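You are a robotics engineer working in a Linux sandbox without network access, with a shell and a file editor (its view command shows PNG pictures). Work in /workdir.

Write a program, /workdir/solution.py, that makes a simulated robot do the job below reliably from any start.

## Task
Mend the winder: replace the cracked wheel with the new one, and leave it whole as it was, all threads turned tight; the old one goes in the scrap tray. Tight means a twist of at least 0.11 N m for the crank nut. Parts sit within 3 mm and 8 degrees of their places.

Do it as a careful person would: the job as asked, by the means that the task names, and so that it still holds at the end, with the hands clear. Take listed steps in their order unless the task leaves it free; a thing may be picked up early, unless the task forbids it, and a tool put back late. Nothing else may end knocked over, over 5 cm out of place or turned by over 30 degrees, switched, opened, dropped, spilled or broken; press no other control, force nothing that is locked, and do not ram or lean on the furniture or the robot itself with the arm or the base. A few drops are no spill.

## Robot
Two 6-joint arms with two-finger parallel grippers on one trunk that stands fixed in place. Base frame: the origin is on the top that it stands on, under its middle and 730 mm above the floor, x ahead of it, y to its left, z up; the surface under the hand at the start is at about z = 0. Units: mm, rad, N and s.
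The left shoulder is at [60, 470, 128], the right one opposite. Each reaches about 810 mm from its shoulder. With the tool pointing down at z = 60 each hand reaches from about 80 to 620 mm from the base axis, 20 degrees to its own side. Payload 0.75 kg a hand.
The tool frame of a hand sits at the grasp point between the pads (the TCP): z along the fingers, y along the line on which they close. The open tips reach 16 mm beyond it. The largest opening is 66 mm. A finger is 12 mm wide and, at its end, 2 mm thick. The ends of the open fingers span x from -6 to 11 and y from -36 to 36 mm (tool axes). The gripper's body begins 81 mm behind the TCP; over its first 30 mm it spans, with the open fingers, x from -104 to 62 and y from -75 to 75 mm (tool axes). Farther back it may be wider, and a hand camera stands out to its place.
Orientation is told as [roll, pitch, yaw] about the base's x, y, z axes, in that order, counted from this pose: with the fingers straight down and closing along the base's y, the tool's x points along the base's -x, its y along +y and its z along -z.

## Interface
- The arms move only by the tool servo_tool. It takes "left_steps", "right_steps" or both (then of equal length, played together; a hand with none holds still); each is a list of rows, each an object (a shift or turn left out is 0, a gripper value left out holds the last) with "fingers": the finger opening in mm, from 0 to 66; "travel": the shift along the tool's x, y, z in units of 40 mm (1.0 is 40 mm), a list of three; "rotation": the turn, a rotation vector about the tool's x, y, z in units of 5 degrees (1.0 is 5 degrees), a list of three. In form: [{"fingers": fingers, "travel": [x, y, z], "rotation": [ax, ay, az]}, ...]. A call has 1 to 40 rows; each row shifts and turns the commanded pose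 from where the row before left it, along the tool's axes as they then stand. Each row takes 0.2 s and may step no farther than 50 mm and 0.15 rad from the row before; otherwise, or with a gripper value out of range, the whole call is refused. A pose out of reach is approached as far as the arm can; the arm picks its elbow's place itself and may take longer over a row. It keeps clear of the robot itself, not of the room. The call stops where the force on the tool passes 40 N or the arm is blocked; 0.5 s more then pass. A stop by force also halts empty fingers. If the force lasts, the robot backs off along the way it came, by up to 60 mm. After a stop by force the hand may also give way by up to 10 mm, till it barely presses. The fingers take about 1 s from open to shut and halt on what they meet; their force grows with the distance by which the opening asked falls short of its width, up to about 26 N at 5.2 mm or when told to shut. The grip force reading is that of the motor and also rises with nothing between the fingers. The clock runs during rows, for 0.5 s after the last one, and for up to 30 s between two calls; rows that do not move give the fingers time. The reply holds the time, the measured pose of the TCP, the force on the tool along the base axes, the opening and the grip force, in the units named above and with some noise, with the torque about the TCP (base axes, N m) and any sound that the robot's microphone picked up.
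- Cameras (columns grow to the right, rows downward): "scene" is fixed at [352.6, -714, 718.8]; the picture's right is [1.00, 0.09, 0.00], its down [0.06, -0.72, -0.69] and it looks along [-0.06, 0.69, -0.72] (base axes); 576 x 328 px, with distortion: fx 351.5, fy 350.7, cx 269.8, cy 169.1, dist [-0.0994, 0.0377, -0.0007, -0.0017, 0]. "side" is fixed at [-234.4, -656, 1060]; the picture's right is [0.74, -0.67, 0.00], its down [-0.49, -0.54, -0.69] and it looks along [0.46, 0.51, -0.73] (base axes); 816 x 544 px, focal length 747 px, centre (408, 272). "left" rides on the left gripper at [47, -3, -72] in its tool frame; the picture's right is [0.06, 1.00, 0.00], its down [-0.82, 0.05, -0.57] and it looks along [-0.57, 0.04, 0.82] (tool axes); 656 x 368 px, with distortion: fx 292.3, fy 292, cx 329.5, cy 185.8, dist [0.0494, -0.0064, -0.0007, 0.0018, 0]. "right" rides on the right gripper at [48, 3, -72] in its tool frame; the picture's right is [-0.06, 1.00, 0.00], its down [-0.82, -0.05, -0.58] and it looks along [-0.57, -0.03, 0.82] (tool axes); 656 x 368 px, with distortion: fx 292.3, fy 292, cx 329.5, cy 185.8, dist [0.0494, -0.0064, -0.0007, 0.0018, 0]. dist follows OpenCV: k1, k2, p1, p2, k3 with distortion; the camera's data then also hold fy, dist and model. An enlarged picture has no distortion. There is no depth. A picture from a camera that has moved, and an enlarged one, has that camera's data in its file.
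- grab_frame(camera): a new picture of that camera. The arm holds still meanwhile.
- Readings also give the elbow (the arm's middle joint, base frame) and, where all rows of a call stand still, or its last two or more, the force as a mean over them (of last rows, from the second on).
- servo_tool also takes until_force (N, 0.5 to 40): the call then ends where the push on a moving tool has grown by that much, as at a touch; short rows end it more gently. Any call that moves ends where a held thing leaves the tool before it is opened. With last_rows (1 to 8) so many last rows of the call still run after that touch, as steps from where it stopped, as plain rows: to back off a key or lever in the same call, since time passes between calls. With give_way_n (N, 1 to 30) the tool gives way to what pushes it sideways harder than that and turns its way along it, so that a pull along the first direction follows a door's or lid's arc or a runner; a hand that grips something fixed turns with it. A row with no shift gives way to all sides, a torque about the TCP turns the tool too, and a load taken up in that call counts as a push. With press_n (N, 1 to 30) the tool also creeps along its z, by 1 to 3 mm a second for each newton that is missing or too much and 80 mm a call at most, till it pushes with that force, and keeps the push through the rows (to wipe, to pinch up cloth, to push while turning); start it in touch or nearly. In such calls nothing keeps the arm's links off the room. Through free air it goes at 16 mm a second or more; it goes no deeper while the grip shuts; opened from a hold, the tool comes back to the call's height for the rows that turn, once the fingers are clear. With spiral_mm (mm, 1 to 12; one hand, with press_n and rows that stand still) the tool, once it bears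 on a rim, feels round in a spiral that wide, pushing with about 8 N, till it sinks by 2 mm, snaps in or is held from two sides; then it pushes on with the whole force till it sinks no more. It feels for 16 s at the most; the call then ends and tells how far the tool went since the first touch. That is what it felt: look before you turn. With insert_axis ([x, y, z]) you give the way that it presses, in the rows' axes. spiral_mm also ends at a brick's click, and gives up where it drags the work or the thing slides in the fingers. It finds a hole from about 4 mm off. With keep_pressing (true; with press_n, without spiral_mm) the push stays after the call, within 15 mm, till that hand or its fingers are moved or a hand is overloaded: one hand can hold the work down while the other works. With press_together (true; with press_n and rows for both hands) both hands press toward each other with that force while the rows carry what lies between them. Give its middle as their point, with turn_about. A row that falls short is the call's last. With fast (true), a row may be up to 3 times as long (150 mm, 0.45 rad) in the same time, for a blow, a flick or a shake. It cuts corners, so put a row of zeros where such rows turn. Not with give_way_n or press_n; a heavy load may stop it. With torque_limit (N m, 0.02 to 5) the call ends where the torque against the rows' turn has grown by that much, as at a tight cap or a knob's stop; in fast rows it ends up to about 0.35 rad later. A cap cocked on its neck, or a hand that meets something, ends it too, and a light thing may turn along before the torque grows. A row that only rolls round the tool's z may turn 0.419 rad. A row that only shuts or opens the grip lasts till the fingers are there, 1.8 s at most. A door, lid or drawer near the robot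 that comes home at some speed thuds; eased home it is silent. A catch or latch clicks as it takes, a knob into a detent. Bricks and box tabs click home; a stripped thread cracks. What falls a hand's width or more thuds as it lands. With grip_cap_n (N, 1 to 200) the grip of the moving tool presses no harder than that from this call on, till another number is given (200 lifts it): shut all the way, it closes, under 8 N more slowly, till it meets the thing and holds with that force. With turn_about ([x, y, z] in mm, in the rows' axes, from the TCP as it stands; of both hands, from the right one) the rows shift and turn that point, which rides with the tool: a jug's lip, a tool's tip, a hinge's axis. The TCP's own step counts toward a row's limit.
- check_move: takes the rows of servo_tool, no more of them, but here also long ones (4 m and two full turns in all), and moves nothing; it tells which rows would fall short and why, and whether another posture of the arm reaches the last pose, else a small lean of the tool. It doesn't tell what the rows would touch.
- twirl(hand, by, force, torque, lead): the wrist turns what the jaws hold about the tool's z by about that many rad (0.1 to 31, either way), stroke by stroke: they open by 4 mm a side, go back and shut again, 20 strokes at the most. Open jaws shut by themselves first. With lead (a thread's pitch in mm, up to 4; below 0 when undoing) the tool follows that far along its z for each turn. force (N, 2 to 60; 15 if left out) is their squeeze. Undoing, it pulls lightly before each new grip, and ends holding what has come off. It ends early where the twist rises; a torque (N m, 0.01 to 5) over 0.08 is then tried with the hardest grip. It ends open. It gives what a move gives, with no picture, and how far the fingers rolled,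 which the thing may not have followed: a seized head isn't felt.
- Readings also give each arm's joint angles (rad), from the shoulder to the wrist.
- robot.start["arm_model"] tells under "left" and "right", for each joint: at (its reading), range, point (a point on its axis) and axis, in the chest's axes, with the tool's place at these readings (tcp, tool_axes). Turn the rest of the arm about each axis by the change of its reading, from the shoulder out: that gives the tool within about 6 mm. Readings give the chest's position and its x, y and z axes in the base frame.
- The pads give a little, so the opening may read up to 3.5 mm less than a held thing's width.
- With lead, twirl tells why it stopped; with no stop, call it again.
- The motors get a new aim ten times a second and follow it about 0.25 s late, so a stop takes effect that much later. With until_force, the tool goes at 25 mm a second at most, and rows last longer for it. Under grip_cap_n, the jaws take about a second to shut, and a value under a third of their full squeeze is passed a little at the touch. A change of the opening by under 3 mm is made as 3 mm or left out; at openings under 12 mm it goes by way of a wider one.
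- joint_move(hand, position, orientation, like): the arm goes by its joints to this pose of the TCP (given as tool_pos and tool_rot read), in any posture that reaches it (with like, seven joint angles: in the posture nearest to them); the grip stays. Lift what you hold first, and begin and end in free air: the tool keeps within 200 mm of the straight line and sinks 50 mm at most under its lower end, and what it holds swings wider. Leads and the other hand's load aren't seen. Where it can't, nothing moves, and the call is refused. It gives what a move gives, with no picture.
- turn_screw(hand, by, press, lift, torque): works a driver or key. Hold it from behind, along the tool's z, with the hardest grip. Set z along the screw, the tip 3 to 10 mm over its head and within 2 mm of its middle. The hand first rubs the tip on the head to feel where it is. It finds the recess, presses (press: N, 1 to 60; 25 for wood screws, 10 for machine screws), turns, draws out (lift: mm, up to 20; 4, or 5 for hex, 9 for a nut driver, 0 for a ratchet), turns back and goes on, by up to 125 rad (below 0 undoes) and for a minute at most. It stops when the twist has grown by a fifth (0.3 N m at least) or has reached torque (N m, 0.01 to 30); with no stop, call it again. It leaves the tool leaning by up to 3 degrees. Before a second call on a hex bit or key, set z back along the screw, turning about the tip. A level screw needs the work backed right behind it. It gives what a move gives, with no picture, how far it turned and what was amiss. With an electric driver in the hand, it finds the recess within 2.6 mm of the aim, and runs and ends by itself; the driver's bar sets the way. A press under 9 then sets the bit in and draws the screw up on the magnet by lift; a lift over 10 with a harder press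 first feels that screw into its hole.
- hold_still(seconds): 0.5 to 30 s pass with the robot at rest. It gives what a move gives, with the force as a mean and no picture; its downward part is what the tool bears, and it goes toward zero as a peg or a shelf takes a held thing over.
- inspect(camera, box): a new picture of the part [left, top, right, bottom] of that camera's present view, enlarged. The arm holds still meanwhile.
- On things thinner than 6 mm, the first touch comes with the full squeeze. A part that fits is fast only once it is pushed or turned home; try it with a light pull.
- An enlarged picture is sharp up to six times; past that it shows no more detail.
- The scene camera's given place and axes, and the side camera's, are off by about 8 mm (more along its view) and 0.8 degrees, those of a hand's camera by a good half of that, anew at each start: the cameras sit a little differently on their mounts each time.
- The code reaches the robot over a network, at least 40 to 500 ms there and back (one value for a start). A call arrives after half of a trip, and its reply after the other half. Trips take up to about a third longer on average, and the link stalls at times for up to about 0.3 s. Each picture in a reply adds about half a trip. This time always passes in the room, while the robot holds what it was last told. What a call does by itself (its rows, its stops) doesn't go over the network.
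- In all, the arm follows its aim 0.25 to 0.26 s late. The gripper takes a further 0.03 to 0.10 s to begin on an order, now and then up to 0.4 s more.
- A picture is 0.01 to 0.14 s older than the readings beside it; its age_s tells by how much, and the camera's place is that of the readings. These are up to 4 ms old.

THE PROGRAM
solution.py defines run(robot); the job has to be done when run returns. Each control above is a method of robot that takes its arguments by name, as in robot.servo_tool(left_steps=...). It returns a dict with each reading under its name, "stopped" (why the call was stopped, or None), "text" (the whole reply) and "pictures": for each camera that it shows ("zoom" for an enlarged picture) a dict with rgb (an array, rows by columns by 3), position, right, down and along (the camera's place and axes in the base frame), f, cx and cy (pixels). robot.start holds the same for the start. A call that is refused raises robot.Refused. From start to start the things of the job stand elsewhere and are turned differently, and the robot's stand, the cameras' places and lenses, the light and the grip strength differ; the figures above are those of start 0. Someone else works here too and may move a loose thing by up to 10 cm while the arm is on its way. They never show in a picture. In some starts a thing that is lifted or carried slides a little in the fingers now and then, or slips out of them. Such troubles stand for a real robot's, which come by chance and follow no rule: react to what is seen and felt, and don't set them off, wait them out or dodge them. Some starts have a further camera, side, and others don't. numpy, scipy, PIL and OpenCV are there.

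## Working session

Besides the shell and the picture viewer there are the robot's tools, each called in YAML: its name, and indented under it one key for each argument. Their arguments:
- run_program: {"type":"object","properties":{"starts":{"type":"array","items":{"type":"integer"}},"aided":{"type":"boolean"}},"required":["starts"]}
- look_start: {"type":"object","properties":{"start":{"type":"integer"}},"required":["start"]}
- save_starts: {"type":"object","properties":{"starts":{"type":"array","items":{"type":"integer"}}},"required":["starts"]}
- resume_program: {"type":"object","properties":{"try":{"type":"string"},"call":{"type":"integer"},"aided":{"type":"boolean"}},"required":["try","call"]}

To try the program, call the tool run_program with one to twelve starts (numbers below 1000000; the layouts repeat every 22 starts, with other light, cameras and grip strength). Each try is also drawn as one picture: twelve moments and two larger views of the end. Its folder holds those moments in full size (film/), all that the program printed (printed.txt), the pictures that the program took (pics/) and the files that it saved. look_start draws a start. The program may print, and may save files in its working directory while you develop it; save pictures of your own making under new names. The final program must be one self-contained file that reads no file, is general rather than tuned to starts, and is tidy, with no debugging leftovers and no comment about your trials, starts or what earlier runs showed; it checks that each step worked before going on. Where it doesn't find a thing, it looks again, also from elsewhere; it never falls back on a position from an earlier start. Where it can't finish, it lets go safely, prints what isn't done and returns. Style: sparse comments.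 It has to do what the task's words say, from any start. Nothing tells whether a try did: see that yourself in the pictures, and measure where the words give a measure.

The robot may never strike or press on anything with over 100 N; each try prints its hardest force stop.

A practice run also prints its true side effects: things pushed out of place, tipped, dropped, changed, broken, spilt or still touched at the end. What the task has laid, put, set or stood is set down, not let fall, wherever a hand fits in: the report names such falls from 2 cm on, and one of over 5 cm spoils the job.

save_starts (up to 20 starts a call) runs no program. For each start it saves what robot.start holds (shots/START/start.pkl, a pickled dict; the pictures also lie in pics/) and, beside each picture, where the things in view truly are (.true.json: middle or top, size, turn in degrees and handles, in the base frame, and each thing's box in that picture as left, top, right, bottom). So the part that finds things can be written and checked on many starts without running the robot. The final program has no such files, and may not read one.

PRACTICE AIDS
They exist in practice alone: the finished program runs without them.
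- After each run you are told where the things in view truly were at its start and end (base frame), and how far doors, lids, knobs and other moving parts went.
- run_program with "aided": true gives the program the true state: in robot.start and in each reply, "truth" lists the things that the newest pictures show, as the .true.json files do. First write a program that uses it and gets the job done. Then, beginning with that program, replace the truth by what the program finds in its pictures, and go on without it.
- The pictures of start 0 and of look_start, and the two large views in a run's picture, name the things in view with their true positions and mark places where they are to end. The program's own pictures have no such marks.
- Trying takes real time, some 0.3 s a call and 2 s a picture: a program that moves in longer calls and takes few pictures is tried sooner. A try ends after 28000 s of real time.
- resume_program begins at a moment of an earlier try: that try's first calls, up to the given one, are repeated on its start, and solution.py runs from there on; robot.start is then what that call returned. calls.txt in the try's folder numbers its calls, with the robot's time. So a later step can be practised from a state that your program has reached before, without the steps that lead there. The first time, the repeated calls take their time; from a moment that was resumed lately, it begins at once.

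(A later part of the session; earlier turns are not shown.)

```bash
cd /workdir; cat src/d_arm.py src/e_world.py
```

```text
# ---------------------------------------------------------------- arms

JOINTS = [0, 1, 3, 4, 5, 6]
TOOL_LENGTH = 200
CLOSE_REACH, EASY_REACH, FULL_REACH = 210, 560, 606
TRUNK_SLOPE = 0.27
HAND_CORNERS = np.array([(0, -75, -96), (0, 75, -96), (-104, 0, -96)])
LEAST_STEP = 0.0012
# Calibration of an arm: joint offsets, sag of the joints, shift of the base, pose of the camera's mount.
CALIBRATION_SPREAD = np.r_[[0.015] * 3, [0.04] * 3, [0.008] * 6, [3.0] * 3, [0.3] * 3, [0.007] * 3]


def tool_pose(position, yaw, lean=(0, 0)):
    """The tool pointing down; `lean` is how far its back end tips toward x and y."""
    return pose(position, turn([-lean[1], lean[0], 0]) @ turn([0, 0, yaw]) @ DOWN)


def on_grid(T):
    """The robot keeps its commanded place to a tenth of a millimetre."""
    return pose(T[:3, 3].round(1), T[:3, :3])


class Arm:
    def __init__(self, robot, name):
        self.robot, self.name = robot, name
        start = robot.start
        model = start["arm_model"][name]
        chest = pose(start["chest position"], np.array(start["chest axes"]).T)
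        self.home = np.array(model["at"])[JOINTS]
        self.limits = np.array(model["range"])[JOINTS]
        self.pivots = apply(chest, np.array(model["point"])[JOINTS])
        self.axes = unit(np.array(model["axis"])[JOINTS] @ chest[:3, :3].T)
        self.home_tool = chest @ pose(model["tcp"], Rotation.from_matrix(np.array(model["tool_axes"]).T).as_matrix())
        self.shoulder = self.pivots[1]
        self.side = np.sign(self.shoulder[1])
        self.calibration = np.zeros(len(CALIBRATION_SPREAD))
        # A joint trails its command by an offset, plus or minus its play.
        self.lag = np.array([[0, -0.016, -0.013, 0, 0, 0], [0.005, 0.0125, 0.0055, 0.0045, 0.005, 0.006]]).T
        self.lag_cov = np.tile(np.diag([0.004, 0.0015]) ** 2, (6, 1, 1))
        self.held, self.grip, self.held_width = None, EYE, 0
        self.read(start)
        self.lens = View(start["pictures"][name])
        self.mount = inv(self.told) @ self.lens.told
        self.lose_command()

    def chain(self, q):
        """The tool's pose as the robot would read it, and its Jacobian."""
        T, axes, pivots = EYE, [], []
        for axis, pivot, angle in zip(self.axes, self.pivots, q - self.home):
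            axes.append(T[:3, :3] @ axis)
            pivots.append(apply(T, pivot))
            R = turn(axis * angle)
            T = T @ pose(pivot - R @ pivot, R)
        T = T @ self.home_tool
        return T, np.vstack([np.cross(axes, T[:3, 3] - np.array(pivots)).T, np.array(axes).T])

    def tool(self, q=None, calibration=None):
        """The tool's true pose."""
        q = self.q if q is None else q
        c = self.calibration if calibration is None else calibration
        return pose(c[12:15]) @ self.chain(q + c[:6] + c[6:12] * self.chain(q)[1][2] / 300)[0]

    def camera_mount(self, calibration=None):
        return twist((self.calibration if calibration is None else calibration)[15:]) @ self.mount

    def camera(self, calibration=None):
        return self.tool(calibration=calibration) @ self.camera_mount(calibration)

    def solve(self, goal, q, forward):
        scale = np.r_[1, 1, 1, 200, 200, 200]
        for _ in range(40):
            T = forward(q)
            error = np.r_[goal[:3, 3] - T[:3, 3], axis_angle(goal[:3, :3] @ T[:3, :3].T)] * scale
            if np.abs(error).max() < 0.02:
                break
            slope = self.chain(q)[1] * scale[:, None]
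            step = np.linalg.solve(slope.T @ slope + 4 * np.eye(6), slope.T @ error)
            q = np.clip(q + step * min(1, 0.3 / np.abs(step).max()), *self.limits.T)
        return q, np.abs(error).max()

    def read(self, reply):
        self.reply = reply
        told = pose(reply[self.name + "_tool_pos"],
                    Rotation.from_euler("xyz", reply[self.name + "_tool_rot"]).as_matrix() @ DOWN)
        self.told = told
        self.q = self.solve(told, np.array(reply[self.name + "_joint angles"])[JOINTS], lambda q: self.chain(q)[0])[0]
        self.gap = reply[self.name + "_finger_gap"]

    def at_ease(self):
        """The command that just holds the arm where it is."""
        return self.chain(self.q + self.lag[:, 0])[0]

    def lose_command(self):
        """After a call that was cut short, the commanded pose can only be guessed."""
        self.command = self.at_ease()
        self.lag_cov[:, 0, 0] += self.lag[:, 1] ** 2
        self.in_step = False

    def regain_command(self):
        if self.in_step:
            return
        self.command = on_grid(self.at_ease())
        angles = Rotation.from_matrix(self.command[:3, :3] @ DOWN).as_euler("xyz")
        self.read(self.robot.joint_move(hand=self.name, position=self.command[:3, 3].tolist(),
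                                        orientation=angles.tolist(), like=self.reply[self.name + "_joint angles"]))
        self.lag[:, 0] = [0, -0.016, -0.013, 0, 0, 0]
        self.lag_cov[:, 0, 0] = 0.004 ** 2
        self.in_step = True

    def servo(self, rows):
        reply = self.robot.servo_tool(**{self.name + "_steps": rows})
        self.read(reply)
        cut_short = bool(reply["stopped"]) or "out of reach" in reply["text"]
        if cut_short:
            self.lose_command()
        if self.held and not self.holds():
            raise Trouble(f"the {self.held.name} slipped out of the fingers")
        if cut_short:
            raise Trouble(f"the {self.name} arm was stopped: {reply['stopped'] or 'out of reach'}")

    def holds(self):
        return bool(self.held) and self.gap > self.held_width - 8 and "left the tool" not in str(self.reply["stopped"])

    def push(self):
        """How hard the hand is being pushed up."""
        return self.reply[self.name + "_force"][2]

    def twist_felt(self):
        """The torque against a clockwise roll, the wrist's friction included."""
        return -np.dot(self.reply[self.name + "_torque"], self.told[:3, 2])

    def row(self, step):
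        self.command = on_grid(self.command @ twist(step))
        return {"travel": (step[:3] / 40).tolist(), "rotation": (np.degrees(step[3:]) / 5).tolist()}

    def rows_to(self, target):
        origin, change = self.command, between(self.command, target)
        count = int(max(np.linalg.norm(change[:3]) / 48, np.linalg.norm(change[3:]) / 0.145)) + 1
        return [self.row(between(self.command, on_grid(origin @ twist(change * (i + 1) / count))))
                for i in range(count)]

    def follow(self, path, learn=True, urge=0):
        """Take the joints along the path, leading each one by its lag."""
        rows, mark, way = [], self.q.copy(), np.zeros(6)
        for q in path:
            moved = np.abs(q - mark) > LEAST_STEP
            way[moved], mark[moved] = np.sign(q - mark)[moved], q[moved]
            rows += self.rows_to(self.chain(q + self.lag[:, 0] + way * (self.lag[:, 1] + urge))[0])
        rows.append({})
        before = self.q
        for i in range(0, len(rows), 40):
            self.servo(rows[i:i + 40])
        self.lag_cov[:, 0, 0] += 0.0007 ** 2 + (0.004 * np.linalg.norm((self.q - before)[:3])) ** 2
        for j in np.nonzero(learn * (way * (self.q - before) > 0.002))[0]:
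            h = np.array([1, way[j]])
            gain = self.lag_cov[j] @ h / (h @ self.lag_cov[j] @ h + 0.003 ** 2)
            self.lag[j] += gain * np.clip((path[-1] - self.q + way * urge)[j], -0.015, 0.015)
            self.lag_cov[j] -= np.outer(gain, h @ self.lag_cov[j])

    def unpack(self, T):
        """Position, yaw and lean, with the yaw in the range that this wrist covers."""
        back = -T[:3, 2]
        lean = unit(back[:2]) * np.arccos(np.clip(back[2], -1, 1))
        yaw = heading(pose(R=turn([lean[1], -lean[0], 0]) @ T[:3, :3] @ DOWN))
        middle = self.bearing(T)
        return np.r_[T[:3, 3], middle + wrap(yaw - middle), lean]

    def bearing(self, T):
        """The tool's yaw at this place when the wrist is not rolled."""
        return np.arctan2(*(T[1::-1, 3] - self.shoulder[1::-1]))

    def way(self, start, goal, pace):
        here, there = self.unpack(start), self.unpack(goal)
        change = there - here
        count = int(max(np.linalg.norm(change[:3]) / pace, np.linalg.norm(change[3:]) / 0.11)) + 1
        return [tool_pose(p[:3], p[3], p[4:]) for p in np.linspace(here, there, count + 1)[1:]]

    def path(self, goals, pace):
        q, path = self.q, []
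        for start, goal in zip([self.tool(), *goals], goals):
            for T in self.way(start, goal, pace):
                q, error = self.solve(T, q, self.tool)
                if error > 3:
                    raise Trouble(f"the {self.name} hand cannot reach {T[:3, 3].round()}")
                path.append(q)
        return path

    def glide(self, *goals, pace=20, learn=True):
        self.regain_command()
        self.follow(self.path(goals, pace), learn)

    def trim(self, error, point):
        """The joint steps that undo a small error; the sticky shoulder stays if the wrist can make up for it."""
        slope = self.chain(self.q)[1]
        slope[:3] += np.cross(slope[3:].T, self.tool()[:3, :3] @ point).T
        scale = np.r_[1, 1, 1, 20, 20, 20]
        step = np.linalg.lstsq(slope * scale[:, None] * [1, 0, 1, 1, 1, 1], error * scale, rcond=1e-9)[0]
        return step if np.linalg.norm((error - slope @ step)[3:]) < 0.018 else np.linalg.solve(slope, error)

    def settle(self, goal, across=0.8, upright=1.5, point=(0, 0, 12)):
        """Move until a point of the tool is within these distances of where the goal puts it."""
        self.regain_command()
        stuck = np.zeros(6)
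        for tries_left in range(8, -1, -1):
            here, before = self.tool(), self.q
            error = np.r_[apply(goal, point) - apply(here, point), axis_angle(goal[:3, :3] @ here[:3, :3].T)]
            aligned = np.linalg.norm(error[3:]) < 0.03
            slack = 0 if tries_left else 3
            if aligned and np.hypot(*error[:2]) < across + slack and abs(error[2]) < upright + slack:
                say('settled in', 8 - tries_left, error[:3].round(1), (error[3:] * 1e3).round())  # dev
                return
            if error[2] < -3 and self.push() > 10 and tries_left < 8:
                raise Trouble(f"the {self.name} hand meets something")
            if not aligned or np.linalg.norm(error[:3]) > 7:
                self.glide(goal, pace=8)
                continue
            step = self.trim(error, point)
            stuck *= stuck * step > 0
            self.follow([before + step], urge=0.003 * np.abs(stuck))
            stuck = (stuck + np.sign(step)) * (np.abs(step) > LEAST_STEP) * (np.abs(self.q - before) < 0.0015)
        raise Trouble(f"the {self.name} hand does not get to its place")

    def eased(self, T):
        """The pose, moved off the trunk and leaned toward the shoulder as far as is needed to reach it."""
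        T = flat(x=self.crowding(T)) @ T
        point = self.unpack(T)
        toward = unit(self.shoulder[:2] - point[:2])
        while self.stretch(T) > EASY_REACH + 15 and np.linalg.norm(point[4:]) < 0.9:
            point[4:] += 0.02 * toward
            T = tool_pose(point[:3], point[3], point[4:])
        return T

    def stretch(self, T):
        return np.linalg.norm(apply(T, [0, 0, -TOOL_LENGTH]) - self.shoulder)

    def crowding(self, T):
        """How far the wrist lies behind the line that keeps the arm off the trunk."""
        x, y, _ = apply(T, [0, 0, -TOOL_LENGTH]) - self.shoulder
        return max(-TRUNK_SLOPE * y * self.side - x, 0)

    def wrist(self, T):
        """The wrist's roll in this pose, and the sine of its downward bend."""
        x, y, z = unit(apply(T, [0, 0, -TOOL_LENGTH]) - self.shoulder)
        forearm = turn([0, 0, np.arctan2(y, x)]) @ turn([0, np.arccos(min(self.stretch(T) / FULL_REACH, 1))
                                                         - np.arcsin(z), 0])
        hinge = np.cross(forearm[:, 0], T[:3, 2])
        rough = self.unpack(T)[3] - self.bearing(T)
        return rough + wrap(np.arctan2(-hinge @ T[:3, 0], hinge @ T[:3, 1]) - rough), hinge @ forearm[:, 1]

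    def strain(self, T):
        """Zero where the arm takes this pose with ease."""
        roll, bend = self.wrist(T)
        off_shoulder = np.linalg.norm(apply(T, HAND_CORNERS) - self.shoulder, axis=1).min()
        return (max(self.stretch(T) - EASY_REACH, CLOSE_REACH - self.stretch(T), 0) + 2 * self.crowding(T)
                + 200 * max(abs(roll) - 2.85, 0) + 300 * max(0.35 - bend, 0) + max(150 - off_shoulder, 0))

    def fingers(self, opening):
        """The lead on the joints is taken back first, or the arm would creep on."""
        self.servo(self.rows_to(self.at_ease()) + [{"fingers": float(opening)}, {}])

    def rolled(self):
        """How far the wrist is turned from its middle, anticlockwise as seen from above."""
        return self.q[5] * np.sign(-self.axes[5] @ self.home_tool[:3, 2])

    def roll(self, angle, rise=0.0, opening=None):
        self.regain_command()
        count = int(abs(angle) / 0.41) + 1
        rises = np.diff(np.linspace(0, rise, count + 1).round(1))
        rows = [self.row(-np.array([0, 0, up, 0, 0, angle / count])) for up in rises]
        self.servo(([{"fingers": opening}] if opening else []) + rows + [{}])

    def picture(self, box=None):
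        if box is None:
            reply = self.robot.grab_frame(camera=self.name)
        else:
            reply = self.robot.inspect(camera=self.name, box=[int(v) for v in box])
        if self.name + "_tool_pos" in reply:
            self.read(reply)
        view = View(reply["pictures"][self.name if box is None else "zoom"])
        view.hide_fingers(self.camera_mount(), self.gap)
        return view

    def close_up(self, points):
        return self.picture(zoom_box(self.lens, apply(inv(self.camera()), points)))

    def fit_fingers(self):
        view = self.picture((120, 50, 540, 286))
        view.clear[:] = 1
        expected = inv(view.told) @ self.told
        fits = [fit_edges(view, finger_model(self.gap), expected, spread(6, 6, 0.003, 0.003),
                          start=expected @ flat(x, y), reach=6) for x in (-8, 0, 8) for y in (-6, 0, 6)]
        report('mount', max(fits, key=lambda fit: fit.count))  # dev
        return max(fits, key=lambda fit: fit.count)

    def find_mount(self):
        """Measure where the camera sits on the hand by the outline of the fingers, against a light ground if need be."""
        fits = [self.fit_fingers()]
        for shift in ((-15, 50 * self.side, 0), (-15, -90 * self.side, 0)):
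            if fits[-1].share < 0.75:
                self.glide(self.eased(flat(*shift) @ self.tool()))
                fits.append(self.fit_fingers())
        best = max(fits, key=lambda fit: fit.count)
        if best.share < 0.5:
            raise Trouble(f"the {self.name} camera does not make out its fingers")
        self.mount = inv(best.pose)


# ---------------------------------------------------------------- what is known

ANY_TURN = np.radians(np.arange(-180, 180, 15))
LEANS = np.array([-0.45, -0.3, -0.15, 0, 0.15, 0.3, 0.45])
RIGHTING_LEAN = 0.9


class Thing:
    """`patterns`, turned by `yaws`, find it in a wide view."""

    def __init__(self, name, model, patterns=(), yaws=(0.0,)):
        self.name, self.model, self.patterns, self.yaws = name, model, patterns, yaws
        self.pose = None

    def corners(self):
        return apply(self.pose, self.model.corners())


class Stance:
    """A way for a part to lie. It is gripped over `width`, with its point `pinch` at the tool's point `bite`."""

    def __init__(self, model, width, pinch, bite=(2, 0, 16), frame=EYE):
        self.model, self.width, self.pinch, self.bite, self.frame = model, width, pinch, np.array(bite), frame
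        self.skin = model.skin()
        at, _, is_round, _ = model.solids[0]
        self.is_round = is_round and tilt(at) < 0.1
        points = grid(*[np.arange(-80, 81, 5.0)] * 2)
        self.sole = np.c_[points, np.zeros(len(points))][surface([(model, EYE)], points) > 0]


def toppled(model, width, pinch, yaw, tip, height):
    """The stance of a part that is turned by `yaw` and then tipped toward +y, with `pinch` over the origin."""
    frame = pose((0, 0, height), turn([-tip, 0, 0]) @ turn([0, 0, yaw])) @ inv(pose(pinch))
    return Stance(model.moved(frame), width, (0, 0, height), (4.5, 0, 12.5), frame)


class Part(Thing):
    """A thing that is carried about; its first stance is the upright one."""

    def __init__(self, name, seat, stances, patterns=()):
        super().__init__(name, None, patterns)
        self.seat, self.stances = seat, stances
        self.span = 15 + np.ptp(stances[0].sole) / 2
        self.lie(0)

    def lie(self, index):
        self.toppled, self.stance = index, self.stances[index]
        self.model, self.width, self.sole = self.stance.model, self.stance.width, self.stance.sole

    def hold(self, yaw, lean=0.0):
        """The tool's pose in the part's frame; it leans about the line on which the fingers close."""
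        return flat(*self.stance.pinch, yaw) @ pose(R=DOWN @ turn([0, lean, 0])) @ pose(-self.stance.bite)

    def holds(self, leans=LEANS):
        yaws = ANY_TURN if self.stance.is_round else [QUARTER, -QUARTER]
        return [self.hold(*each) for each in grid(yaws, leans)]

    def righting_holds(self):
        """The hand leans far toward the toppled part's top, and so has room to turn it back by a quarter."""
        return [self.hold(yaw - QUARTER, -RIGHTING_LEAN) for yaw in (ANY_TURN if self.stance.is_round else [0])]

    def tip_back(self, hold):
        """Take the next stance; gives its frame in that of the last one."""
        upright = hold @ inv(self.hold(-QUARTER, -RIGHTING_LEAN)) @ self.stance.frame
        self.lie(1 if self.stance.is_round else 0)
        return upright @ inv(self.stance.frame)


def make_nut():
    return Part("nut", THREAD_END, [Stance(nut_model(), 26, (0, 0, 3.5), (0, 0, 16)),
                                    toppled(nut_model(True, True), 26, (0, 0, 7.5), 0, QUARTER, 12.8),
                                    toppled(nut_model(False, True), 26, (0, 0, 7.5), 0, np.pi, 6.5)])


def make_crank():
    m = crank_model()
    on_side = [toppled(m, 17, (0, HANDLE, 34), yaw, 1.76, 11.1) for yaw in (QUARTER, -QUARTER)]
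    return Part("crank", CRANK_SEAT, [Stance(m, 32, (0, 8, 2)), *on_side, toppled(m, 32, (0, 4, 7), 0, 1.62, 56)])


def make_wheel(name, colour, patterns):
    return Part(name, WHEEL_SEAT, [Stance(wheel_model(colour), 40, (0, 0, 15.5))], patterns)


class World:
    """A Kalman filter over the poses of the things and the calibration of the arms."""

    def __init__(self, arms, things):
        self.arms, self.things = arms, things
        sizes = [len(CALIBRATION_SPREAD)] * len(arms) + [6] * len(things)
        self.slot = {item: slice(end - size, end) for item, size, end in zip(arms + things, sizes, np.cumsum(sizes))}
        self.cov = np.zeros((sum(sizes), sum(sizes)))
        self.last_posture = {arm: arm.q for arm in arms}
        for arm in arms:
            self.loosen(arm, np.diag(CALIBRATION_SPREAD ** 2))

    def loosen(self, item, cov):
        slot = self.slot[item]
        self.cov[slot, slot][:len(cov), :len(cov)] += cov

    def put(self, thing, T, cov):
        thing.pose = T
        self.cov[self.slot[thing], :] = self.cov[:, self.slot[thing]] = 0
        self.loosen(thing, cov)

    def placed(self, without=None):
        return [(thing.model, thing.pose) for thing in self.things if thing.pose is not None and thing is not without]

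    def scene(self, arm, without=None):
        to_camera = inv(arm.camera())
        held = [] if arm.held in (None, without) else [(arm.held.model, arm.tool() @ arm.grip)]
        return [(model, to_camera @ T) for model, T in self.placed(without) + held]

    def room(self, points, without=None):
        return np.min([model.distance(apply(inv(T), points)) for model, T in self.placed(without)], 0)

    def resting(self, thing, x, y, yaw):
        """The pose in which a part would lie here: on the lowest plane over what is under it."""
        points = apply(flat(x, y, 0, yaw), thing.sole)[:, :2]
        middle = points.mean(0)
        a, b, c = linprog([0, 0, 1], -np.c_[points - middle, np.ones(len(points))],
                          -surface(self.placed(thing), points), bounds=[(-0.6, 0.6)] * 2 + [(0, None)]).x
        return pose((x, y, c + np.dot([a, b], [x, y] - middle)), turn(np.arctan([b, -a, 0])) @ turn([0, 0, yaw]))

    def expect(self, arm, thing):
        """The thing's pose in the camera, and how that changes with the filter's state."""
        moved = np.linalg.norm(arm.q - self.last_posture[arm])
        self.last_posture[arm] = arm.q
        self.loosen(arm, np.eye(6) * (0.003 * min(moved, 0.7)) ** 2)
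        expected = inv(arm.camera()) @ thing.pose
        slope = np.zeros((6, len(self.cov)))
        slope[:, self.slot[thing]] = np.eye(6)
        for i, nudge in enumerate(np.diag(CALIBRATION_SPREAD * 1e-3)):
            nudged = inv(arm.camera(arm.calibration + nudge)) @ thing.pose
            slope[:, self.slot[arm].start + i] = between(expected, nudged) / nudge[i]
        return expected, slope, slope @ self.cov @ slope.T + spread(0.1, 0.1, 0.0005, 0.0005)

    def correct(self, arm, thing, fit):
        for last in (False, True):
            expected, slope, cov = self.expect(arm, thing)
            gain = self.cov @ slope.T @ np.linalg.inv(cov)
            change = gain @ between(expected, fit.pose)
            for each in self.arms:
                each.calibration = each.calibration + change[self.slot[each]]
            for each in self.things:
                if each.pose is not None:
                    each.pose = each.pose @ twist(change[self.slot[each]])
            if last:
                self.cov -= gain @ (cov - fit.cov) @ gain.T

    def observe(self, arm, view, thing, reach=5, least=0.55, places=(), fewest=20):
        """Fit the thing in the picture, and learn from a good fit."""
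        expected, _, cov = self.expect(arm, thing)
        starts = [inv(arm.camera()) @ place for place in places]
        fit = best_fit(view, thing.model, expected, cov, self.scene(arm, thing), reach, starts)
        report(thing.name, fit)  # dev
        if fit.share < least or fit.count < fewest:
            return False
        self.correct(arm, thing, fit)
        say('   ', thing.name, p6(thing.pose), '| tool', p6(arm.tool()))  # dev
        return True

    def observe_held(self, arm, view, cov, reach, least=0.55):
        expected = inv(arm.camera_mount()) @ arm.grip
        fit = best_fit(view, arm.held.model, expected, cov, self.scene(arm, arm.held), reach)
        report('held ' + arm.held.name, fit)  # dev
        if fit.share < least or fit.count < 20:
            return False
        arm.grip = arm.camera_mount() @ fit.pose
        say('    grip', p6(inv(arm.grip)))  # dev
        return True
```

```bash
cd /workdir; cat src/f_work.py
```

```text
# ---------------------------------------------------------------- looking, moving and handling

ALL_ROUND = np.radians(np.arange(-180, 180, 10))


def leeway(T, across=4):
    """How far a part that is thought to lie like this may differ."""
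    on_level_ground = tilt(T) < 0.015 and T[2, 3] < TRAY_FLOOR + 3
    return spread(across, 1, 0.004, 0.1) if on_level_ground else spread(across, 4, 0.08 + tilt(T) / 5, 0.1)


def levelled(T):
    return flat(*T[:3, 3], heading(T)) if tilt(T) < 0.06 else T


def backed_off(tool):
    return raised(tool @ pose((0, 0, -30)), 20)


def winder_patterns(wheel):
    plate = slab(65, -175, 75, 35)
    faces = {"yellow": [(42, 80, hue_of("yellow", "wood"), disc(50, 75))], None: [],
             "white": [(42, 80, lambda tones: brightness(tones) + off_board(tones), disc(50, 65))]}
    return [(26, 190, hue_of("plate", "yellow", "red"), plate), (26, 190, off_board, plate)] + faces[wheel]


class Workplace:
    def __init__(self, robot):
        self.robot = robot
        self.left, self.right = self.arms = [Arm(robot, "left"), Arm(robot, "right")]
        self.board = Thing("board", board_model())
        self.winder = Thing("winder", winder_model("yellow"), winder_patterns("yellow"), ALL_ROUND)
        self.tray = Thing("tray", tray_model(), [(34, 150, blueness, slab(81, -81, 81, 0))],
                          np.radians(np.arange(-45, 45, 5)))
        self.nut, self.crank = make_nut(), make_crank()
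        self.old_wheel = make_wheel("cracked wheel", "yellow", [(12, 76, hue_of("yellow"), disc(50, 75))])
        self.new_wheel = make_wheel("new wheel", "white", [(12, 76, brightness, disc(50, 75)),
                                                           (10, 60, darkness, rim(50, 57)),
                                                           (8, 80, off_board, disc(50, 80, 10))])
        self.world = World(self.arms, [self.board, self.winder, self.tray, self.nut, self.crank,
                                       self.old_wheel, self.new_wheel])
        self.mounted = [self.old_wheel, self.crank, self.nut]
        self.active = self.stray = None
        self.bad_spots = []

    # ------------------------------------------------------------ places and ways

    def on_winder(self, x=0, y=0, z=0, yaw=0):
        return flat(*self.winder.pose[:2, 3], 0, heading(self.winder.pose)) @ flat(x, y, z, yaw)

    def over_axle(self, z, yaw, x=0, y=0):
        return self.on_winder(x, y) @ tool_pose((0, 0, z), yaw)

    def off_axle(self, T):
        return np.linalg.norm(T[:2, 3] - self.winder.pose[:2, 3])

    def passes_over(self, arm, poses):
        """Whether the hand and its load are well above all that stands under them."""
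        tops = np.vstack([apply(T, model.corners()) for model, T in self.world.placed()])
        hand = hand_points(arm.gap)
        if arm.held:
            hand = np.vstack([hand, apply(arm.grip, arm.held.sole[::3])])
        points = np.vstack([apply(T, hand) for T in poses])
        tops = tops[tops[:, 2] + 12 > points[:, 2].min()]
        return points[:, 2].min() > 68 and not ((cdist(points[:, :2], tops[:, :2]) < 28)
                                                & (points[:, 2:] < tops[:, 2] + 12)).any()

    def clear_of(self, arm, T):
        """The pose, raised over what stands there and made reachable."""
        for rise in range(0, 300, 8):
            above = arm.eased(raised(T, rise))
            if self.passes_over(arm, [above]):
                break
        return above

    def move(self, arm, goal):
        """Up, across at the least safe height, and down."""
        here, way = arm.tool(), []
        if np.linalg.norm(here[:2, 3] - goal[:2, 3]) > 10 or np.linalg.norm(between(here, goal)[3:]) > 0.3:
            for height in range(88, 300, 8):
                ends = [T if T[2, 3] > height - 3 else arm.eased(raised(T, height - T[2, 3])) for T in (here, goal)]
                if self.passes_over(arm, ends[:1] + arm.way(*ends, 20)):
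                    break
            way = [T for T in ends if T is not here and T is not goal]
        arm.glide(*way, goal, pace=22 if arm.held else 35)

    def rest(self, arm):
        self.move(arm, tool_pose((125, 290 * arm.side, 105), -QUARTER * arm.side))

    def travel(self, arm, goal):
        """One arm works at a time; the other waits at its own side."""
        if self.active not in (None, arm):
            self.rest(self.active)
        self.active = arm
        self.move(arm, goal)

    # ------------------------------------------------------------ looking

    def look(self, arm, thing, **options):
        view = arm.close_up(thing.corners()) if thing in (self.nut, self.crank) else arm.picture()
        return self.world.observe(arm, view, thing, **options)

    def winder_bears(self, wheel):
        self.winder.model, self.winder.patterns = winder_model(wheel), winder_patterns(wheel)

    def winder_moved(self, before):
        for part in self.mounted:
            if part.pose is not None:
                part.pose = self.winder.pose @ inv(before) @ part.pose

    def look_at_winder(self, arm, slide=2.0):
        before, view = self.winder.pose, arm.picture()
        for doubt in (slide, 8):
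            self.world.loosen(self.winder, spread(doubt, 0, 0, doubt / 100))
            if self.world.observe(arm, view, self.winder, 4 + 2 * doubt):
                return self.winder_moved(before)
        raise Trouble("the winder is not where it stood")

    def sees_grip(self, arm, turn_doubt=0.03):
        for doubt in (1, 3):
            view = arm.close_up(apply(arm.tool() @ arm.grip, arm.held.model.corners()))
            if self.world.observe_held(arm, view, spread(1.5, 1.5, 0.04, turn_doubt) * doubt ** 2, 3.5 * doubt):
                return True
        return False

    def check_grip(self, arm, turn_doubt=0.03):
        if not self.sees_grip(arm, turn_doubt):
            raise Trouble(f"the {arm.held.name} is not held as it should be")

    def views(self, arm, thing, height, aside=(0, 0)):
        """Pictures round the thing's last place and then all over the arm's side of the table."""
        if arm.gap < 60:
            arm.fingers(66)
        spots = [thing.pose[:2, 3] + aside + shift for shift in ((0, 0), (0, 90), (0, -90), (-90, 0), (60, 0))]
        for x, y in spots + list(grid([210, 360], np.array([0, 150, 300]) * arm.side)):
            spot = min(x, self.winder.pose[0, 3] + 70), y + 35 * arm.side
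            goal = self.clear_of(arm, tool_pose((*spot, height), -QUARTER * arm.side))
            if arm.strain(goal) > 30 or spot[1] * arm.side < -120:
                continue
            self.travel(arm, goal)
            yield arm.picture(), (x, y)
        raise Trouble(f"the {thing.name} was not found")

    def likely_places(self, arm, view, thing, centre, yaws):
        places = match_patterns([(view, arm.camera())], thing.patterns, centre, 170, yaws)
        say('candidates', np.round(places, 2).tolist())  # dev
        return [place[1:] for place in places if place[0] > 0.25]

    def find_winder(self, arm, doubt):
        winder, before = self.winder, self.winder.pose
        self.world.loosen(winder, spread(doubt, 0, 0, doubt / 200))
        for view, centre in self.views(arm, winder, 220, (0, 50 * (arm.side - 1))):
            near, far = [], []
            for x, y, yaw in self.likely_places(arm, view, winder, centre, heading(before) + winder.yaws):
                place = flat(x, y, before[2, 3], yaw)
                shift = between(before, place)
                (near if np.hypot(*shift[:2]) < 50 and abs(shift[5]) < 0.25 else far).append(place)
            if self.world.observe(arm, view, winder, 22, 0.7, near, 80):
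                return self.winder_moved(before)
            for place in far + near:
                self.world.put(winder, place, spread(20, 0.01, 1e-4, 0.12))
                if self.world.observe(arm, view, winder, 22, 0.7, fewest=80):
                    return self.winder_moved(before)
            winder.pose = before

    def find_tray(self, arm):
        for view, centre in self.views(arm, self.tray, 185):
            for x, y, yaw in self.likely_places(arm, view, self.tray, centre, self.tray.yaws):
                self.tray.pose = flat(x, y, BOARD_TOP, yaw)
                return

    def wheel_sightings(self, arm, view, wheel, centre):
        """For each place where the wheel's pattern is seen, the ways in which it may lie there."""
        eye = arm.camera()[:3, 3]
        for *seen, _ in self.likely_places(arm, view, wheel, centre, wheel.yaws):
            slant, z = (eye[:2] - seen) / (eye[2] - 12), 0
            for _ in range(3):
                spot = seen + slant * z
                z = np.median(surface(self.world.placed(wheel), wheel.sole[:, :2] + spot))
            poses = [self.world.resting(wheel, *spot, 0)]
            if tilt(poses[0]) > 0.01:
                poses.append(flat(*spot, z))
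            if self.off_axle(flat(*(seen + slant * 50))) < 60:
                perched = [self.on_winder(z=STUD_TOP - 8) @ pose(R=turn([*tips, 0])) for tips in ring(0.8, 10)[0]]
                poses += [self.on_winder(z=wheel.seat), self.world.resting(wheel, *(seen + slant * 55), 0), *perched]
            yield [(0, T) for T in poses]

    def small_sightings(self, arm, view, part, centre):
        """For each place where the part's colours show, the ways in which it may lie there."""
        to_camera, gains = inv(arm.camera()), colour_gains(view, self.world.scene(arm, part))
        ground = Relief(self.world.placed(part), centre)
        spots = centre + grid(*[np.arange(-170, 171, 5)] * 2)
        spots = np.c_[spots, ground.under(spots)]
        spots = spots[(spots[:, 0] > 60) & (spots[:, 0] < self.winder.pose[0, 3] + 125) & (spots[:, 2] <= STUD_TOP)]
        unexplained = np.max([np.maximum(gains[c], 0) for c in np.unique(part.stance.skin[2])], 0)
        pixels = np.clip(view.project(apply(to_camera, spots + [0, 0, 10])), -9, 9999)
        strength = sample(cv2.GaussianBlur(unexplained, (0, 0), 10), pixels[None])[0]
        for _ in range(3):
            if strength.max() < 0.05:
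                return
            peak = spots[strength.argmax()]
            strength[np.linalg.norm(spots[:, :2] - peak[:2], axis=1) < 1.2 * part.span], guesses = 0, []
            for index, stance in enumerate(part.stances):
                def score(places):
                    seen = colour_score(view, gains, stance.skin, to_camera @ ground.lay(stance.skin[0], places))
                    return seen * np.square(apply(to_camera, peak)).sum() - 0.2 * np.hypot(*places[:, 3:].T)

                span = [part.span, part.span, np.pi, 0.4, 0.4]
                value, place = search(score, [*peak[:2], 0, 0, 0], span, [6, 6, 0.25, 0.15, 0.15])
                guesses += [(value, T, index) for T in ground.ways_to_lie(stance, place)]
            best = max(guess[0] for guess in guesses)
            say('sighting', [(float(round(s, 2)), i, p6(T)) for s, T, i in guesses if s > best - 0.1])  # dev
            if best > 0.12:
                yield [(index, T) for s, T, index in guesses if s > best - 0.1]

    def recognise(self, arm, part, guesses, across, view=None):
        """Fit a loose part, starting from the guess (stance, pose) that suits the picture best."""
        is_small = part in (self.nut, self.crank)
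        if part is self.nut:
            guesses = guesses + [(2 - index, T @ flat(yaw=np.pi)) for index, T in guesses]
        if is_small:
            view = arm.close_up(np.vstack([apply(T, part.stances[index].model.corners()) for index, T in guesses]))
        view, scene, last = view or arm.picture(), self.world.scene(arm, part), (part.toppled, part.pose)

        def fit(index, T):
            return best_fit(view, part.stances[index].model, inv(arm.camera()) @ T, leeway(T, across), scene, 9)

        def merit(guess):
            found = fit(*guess)
            say('   guess', guess[0], p6(guess[1]), found.count, round(found.share, 2))  # dev
            return found.share * (min(found.count, 50) if is_small else found.count)

        index, T = max(guesses, key=merit) if len(guesses) > 1 else guesses[0]
        if not is_small and tilt(T) > 0.3:
            seen = fit(0, T).pose
            index, T = max([(0, arm.camera() @ each) for each in (seen, mirrored(seen))], key=merit)
        part.lie(index)
        self.world.put(part, T, leeway(T, across))
        if not self.world.observe(arm, view, part, 9, 0.6, fewest=40):
            part.lie(last[0])
            part.pose = last[1]
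            return False
        if part is self.nut and is_reversed(view, inv(arm.camera()) @ part.pose @ part.stance.frame):
            part.lie(2 - index)
            self.world.put(part, part.pose @ flat(yaw=np.pi), leeway(part.pose, 2))
        return True

    def find_part(self, arm, part):
        sightings = self.wheel_sightings if part.patterns else self.small_sightings
        for view, centre in self.views(arm, part, 175):
            if any(self.recognise(arm, part, guesses, 8, view) for guesses in sightings(arm, view, part, centre)):
                return

    # ------------------------------------------------------------ handling

    def awkwardness(self, arm, thing, hold, place=None):
        """Near zero for a hold that leaves the hand room and does not strain the arm."""
        T, points = (thing.pose if place is None else place) @ hold, hand_points(thing.width + 16)
        margin = np.where(points[:, 2] < -70, 25, 10)
        crowding = np.maximum(margin - self.world.room(apply(T, points), thing), 0).sum()
        return crowding + arm.strain(T) + arm.strain(raised(T, 55)) + 10 * tilt(hold)

    def best_hold(self, arm, thing, yaw, holds):
        def cost(hold):
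            return self.awkwardness(arm, thing, hold) + abs(arm.unpack(thing.pose @ hold)[3] - yaw)

        if thing.toppled:
            righting = min(thing.righting_holds(), key=cost)
            if cost(righting) < 35:
                return righting
        return min(holds or thing.holds(), key=cost)

    def pick(self, arm, thing, yaw, holds=None, orient=None):
        """Take a part, with the hand near this yaw, looking at it again until it is right under the hand."""
        for _ in range(5):
            above = backed_off(levelled(thing.pose) @ self.best_hold(arm, thing, yaw, holds))
            arm.fingers(thing.width + 16)
            self.travel(arm, above)
            seen = self.recognise(arm, thing, [(thing.toppled, thing.pose)], 4)
            if not seen:
                self.find_part(arm, thing)
            if thing.toppled and thing is not self.stray:
                self.stray = thing
                raise Trouble(f"the {thing.name} has toppled")
            if seen and orient:
                orient(arm)
            hold = self.best_hold(arm, thing, arm.unpack(above)[3], holds)
            goal = levelled(thing.pose) @ hold
            shift = between(above, backed_off(goal))
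            if seen and np.linalg.norm(shift[:3]) < 12 and np.linalg.norm(shift[3:]) < 0.8:
                break
        else:
            raise Trouble(f"the {thing.name} does not keep still")
        arm.settle(raised(goal, 18), 1.5, 3)
        arm.settle(goal, 1, 1)
        say('pick', between(goal, arm.tool()))  # dev
        arm.fingers(0)
        if abs(arm.gap - thing.width + 1.5) > 4:
            raise Trouble(f"the fingers missed the {thing.name}")
        self.carry(arm, thing, inv(arm.tool()) @ levelled(thing.pose))
        self.lift(arm)
        if tilt(hold) > RIGHTING_LEAN - 0.1:
            arm.grip = arm.grip @ thing.tip_back(hold)

    def carry(self, arm, thing, grip):
        arm.held, arm.grip, arm.held_width, thing.pose = thing, grip, thing.width, None
        arm.grip[1, 3] = 0
        arm.lag_cov[1:3, 0, 0] += 0.003 ** 2
        if thing in self.mounted:
            self.mounted.remove(thing)

    def lift(self, arm):
        """Straight up, and slowly, until the load is off the stud or the ground."""
        load = arm.tool() @ arm.grip
        rise = 20
        if self.off_axle(load) < 15:
            rise = STUD_TOP + 12 - load[2, 3]
            self.world.loosen(self.winder, spread(2, 0, 0, 0.02))
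        if rise > 0:
            arm.glide(raised(arm.tool(), rise), pace=4.5, learn=False)

    def let_go(self, arm):
        thing, arm.held = arm.held, None
        self.world.put(thing, levelled(arm.tool() @ arm.grip), spread(2, 2, 0.03, 0.05))
        arm.fingers(arm.held_width + 13)
        arm.lag_cov[1:3, 0, 0] += 0.003 ** 2
        arm.glide(raised(arm.tool(), 50), pace=12)

    def height_over(self, arm, seat):
        return (arm.tool() @ arm.grip)[2, 3] - seat[2, 3]

    def set_down(self, arm, place):
        """Where the grip cannot be seen, the load is lowered by feel from higher up."""
        self.travel(arm, raised(place @ inv(arm.grip), 35))
        heights = [-1.5, -4] if tilt(arm.grip) < 0.55 and self.sees_grip(arm) else np.arange(16, -9, -3.5)
        goal = place @ inv(arm.grip)
        arm.settle(raised(goal, max(heights[0] + 6, 8)), 3, 2.5)
        for wanted in heights:
            arm.glide(raised(goal, wanted), pace=3, learn=False)
            height = self.height_over(arm, place)
            say('set down', p6(arm.tool() @ arm.grip), wanted, round(height, 1), arm.push())  # dev
            if height < 1 or (height > wanted + 1.5 and arm.push() > 5):
                break
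        else:
            if height > 8:
                raise Trouble(f"the {arm.held.name} does not get down")
        thing = arm.held
        self.let_go(arm)
        thing.pose = self.world.resting(thing, *thing.pose[:2, 3], heading(thing.pose))

    def park(self, arm, spots, other_arm=None):
        """Set the load down at the best of these spots: roomy, level, near the winder and easy to take up again."""
        thing, hold, tool = arm.held, inv(arm.grip), arm.tool()
        later = thing.righting_holds() if thing.toppled else [thing.hold(QUARTER) if thing is self.crank else hold]
        holds = [hold, max(later, key=lambda each: each[:3, 1] @ hold[:3, 1])]

        def heights(place):
            return surface(self.world.placed(), apply(place, thing.sole)[:, :2])

        def costs(place):
            yield 0.02 * self.off_axle(place) + 0.3 * abs(arm.unpack(place @ hold)[3] - arm.unpack(tool)[3])
            yield 30 * sum(np.linalg.norm(place[:2, 3] - spot) < 60 for spot in self.bad_spots)
            for each in holds:
                yield 5 * max(abs(arm.wrist(place @ each)[0]) - 2.3, 0) + arm.strain(place @ each) / 2
            if other_arm:
                yield 0.3 * other_arm.strain(tool_pose(place[:3, 3] + [0, 0, 30], 0))
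            ground = apply(raised(place, 10), thing.sole)
            room = self.world.room(ground, self.board).min()
            yield 0.3 * max(35 - room, 0) + 4 * max(10 - room, 0) + max(16 - self.world.room(ground).min(), 0)
            under = heights(place)
            yield 5 * np.ptp(under)
            for each in holds:
                yield self.awkwardness(arm, thing, each, raised(place, under.max())) / 2

        best = cheapest([flat(*spot, 0, heading(tool @ arm.grip) + yaw) for spot in spots for yaw in ANY_TURN], costs)
        self.set_down(arm, raised(best, heights(best).max()))

    def put_aside(self, arm):
        spots = grid(range(110, 250, 15), range(150, 330, 20)) * [1, arm.side]
        if arm.held.toppled or tilt(arm.grip) > 0.55:
            spots = grid(range(110, 420, 25), range(130, 420, 25)) * [1, arm.side]
        self.park(arm, spots[np.linalg.norm(spots - arm.shoulder[:2], axis=1) > 175])

    def slip_on(self, arm, seat, entry, play):
        """Lower the held part onto its seat; where it catches, lift it and try a little to the side."""
        for shift in np.vstack([np.zeros((2, 2)), ring(play, 5)[0], ring(2 * play, 6)[0]]):
            goal = seat @ flat(*shift) @ inv(arm.grip)
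            arm.settle(raised(goal, entry + 3), play / 2, 1.5, arm.grip[:3, 3])
            height, pushes = self.height_over(arm, seat), 0
            for _ in range(15):
                wanted = max(height - (5 if entry - height < 10 else 9), -1.5)
                pushes += wanted < -1
                arm.glide(raised(goal, wanted), pace=2, learn=False)
                height = self.height_over(arm, seat)
                say('slip', p6(inv(seat) @ arm.tool() @ arm.grip), 'wanted', round(wanted, 1), arm.reply[arm.name + '_force'])  # dev
                if height < 0 or pushes > 1 or (height > wanted + 1.5 and arm.push() > 4):
                    break
            if height < 2.5:
                return
            arm.glide(raised(goal, height + 5), learn=False)
            entry = height
            self.check_grip(arm, 0.002 if arm.held is not self.crank else 0.03)
        raise Trouble(f"the {arm.held.name} does not go on")
```

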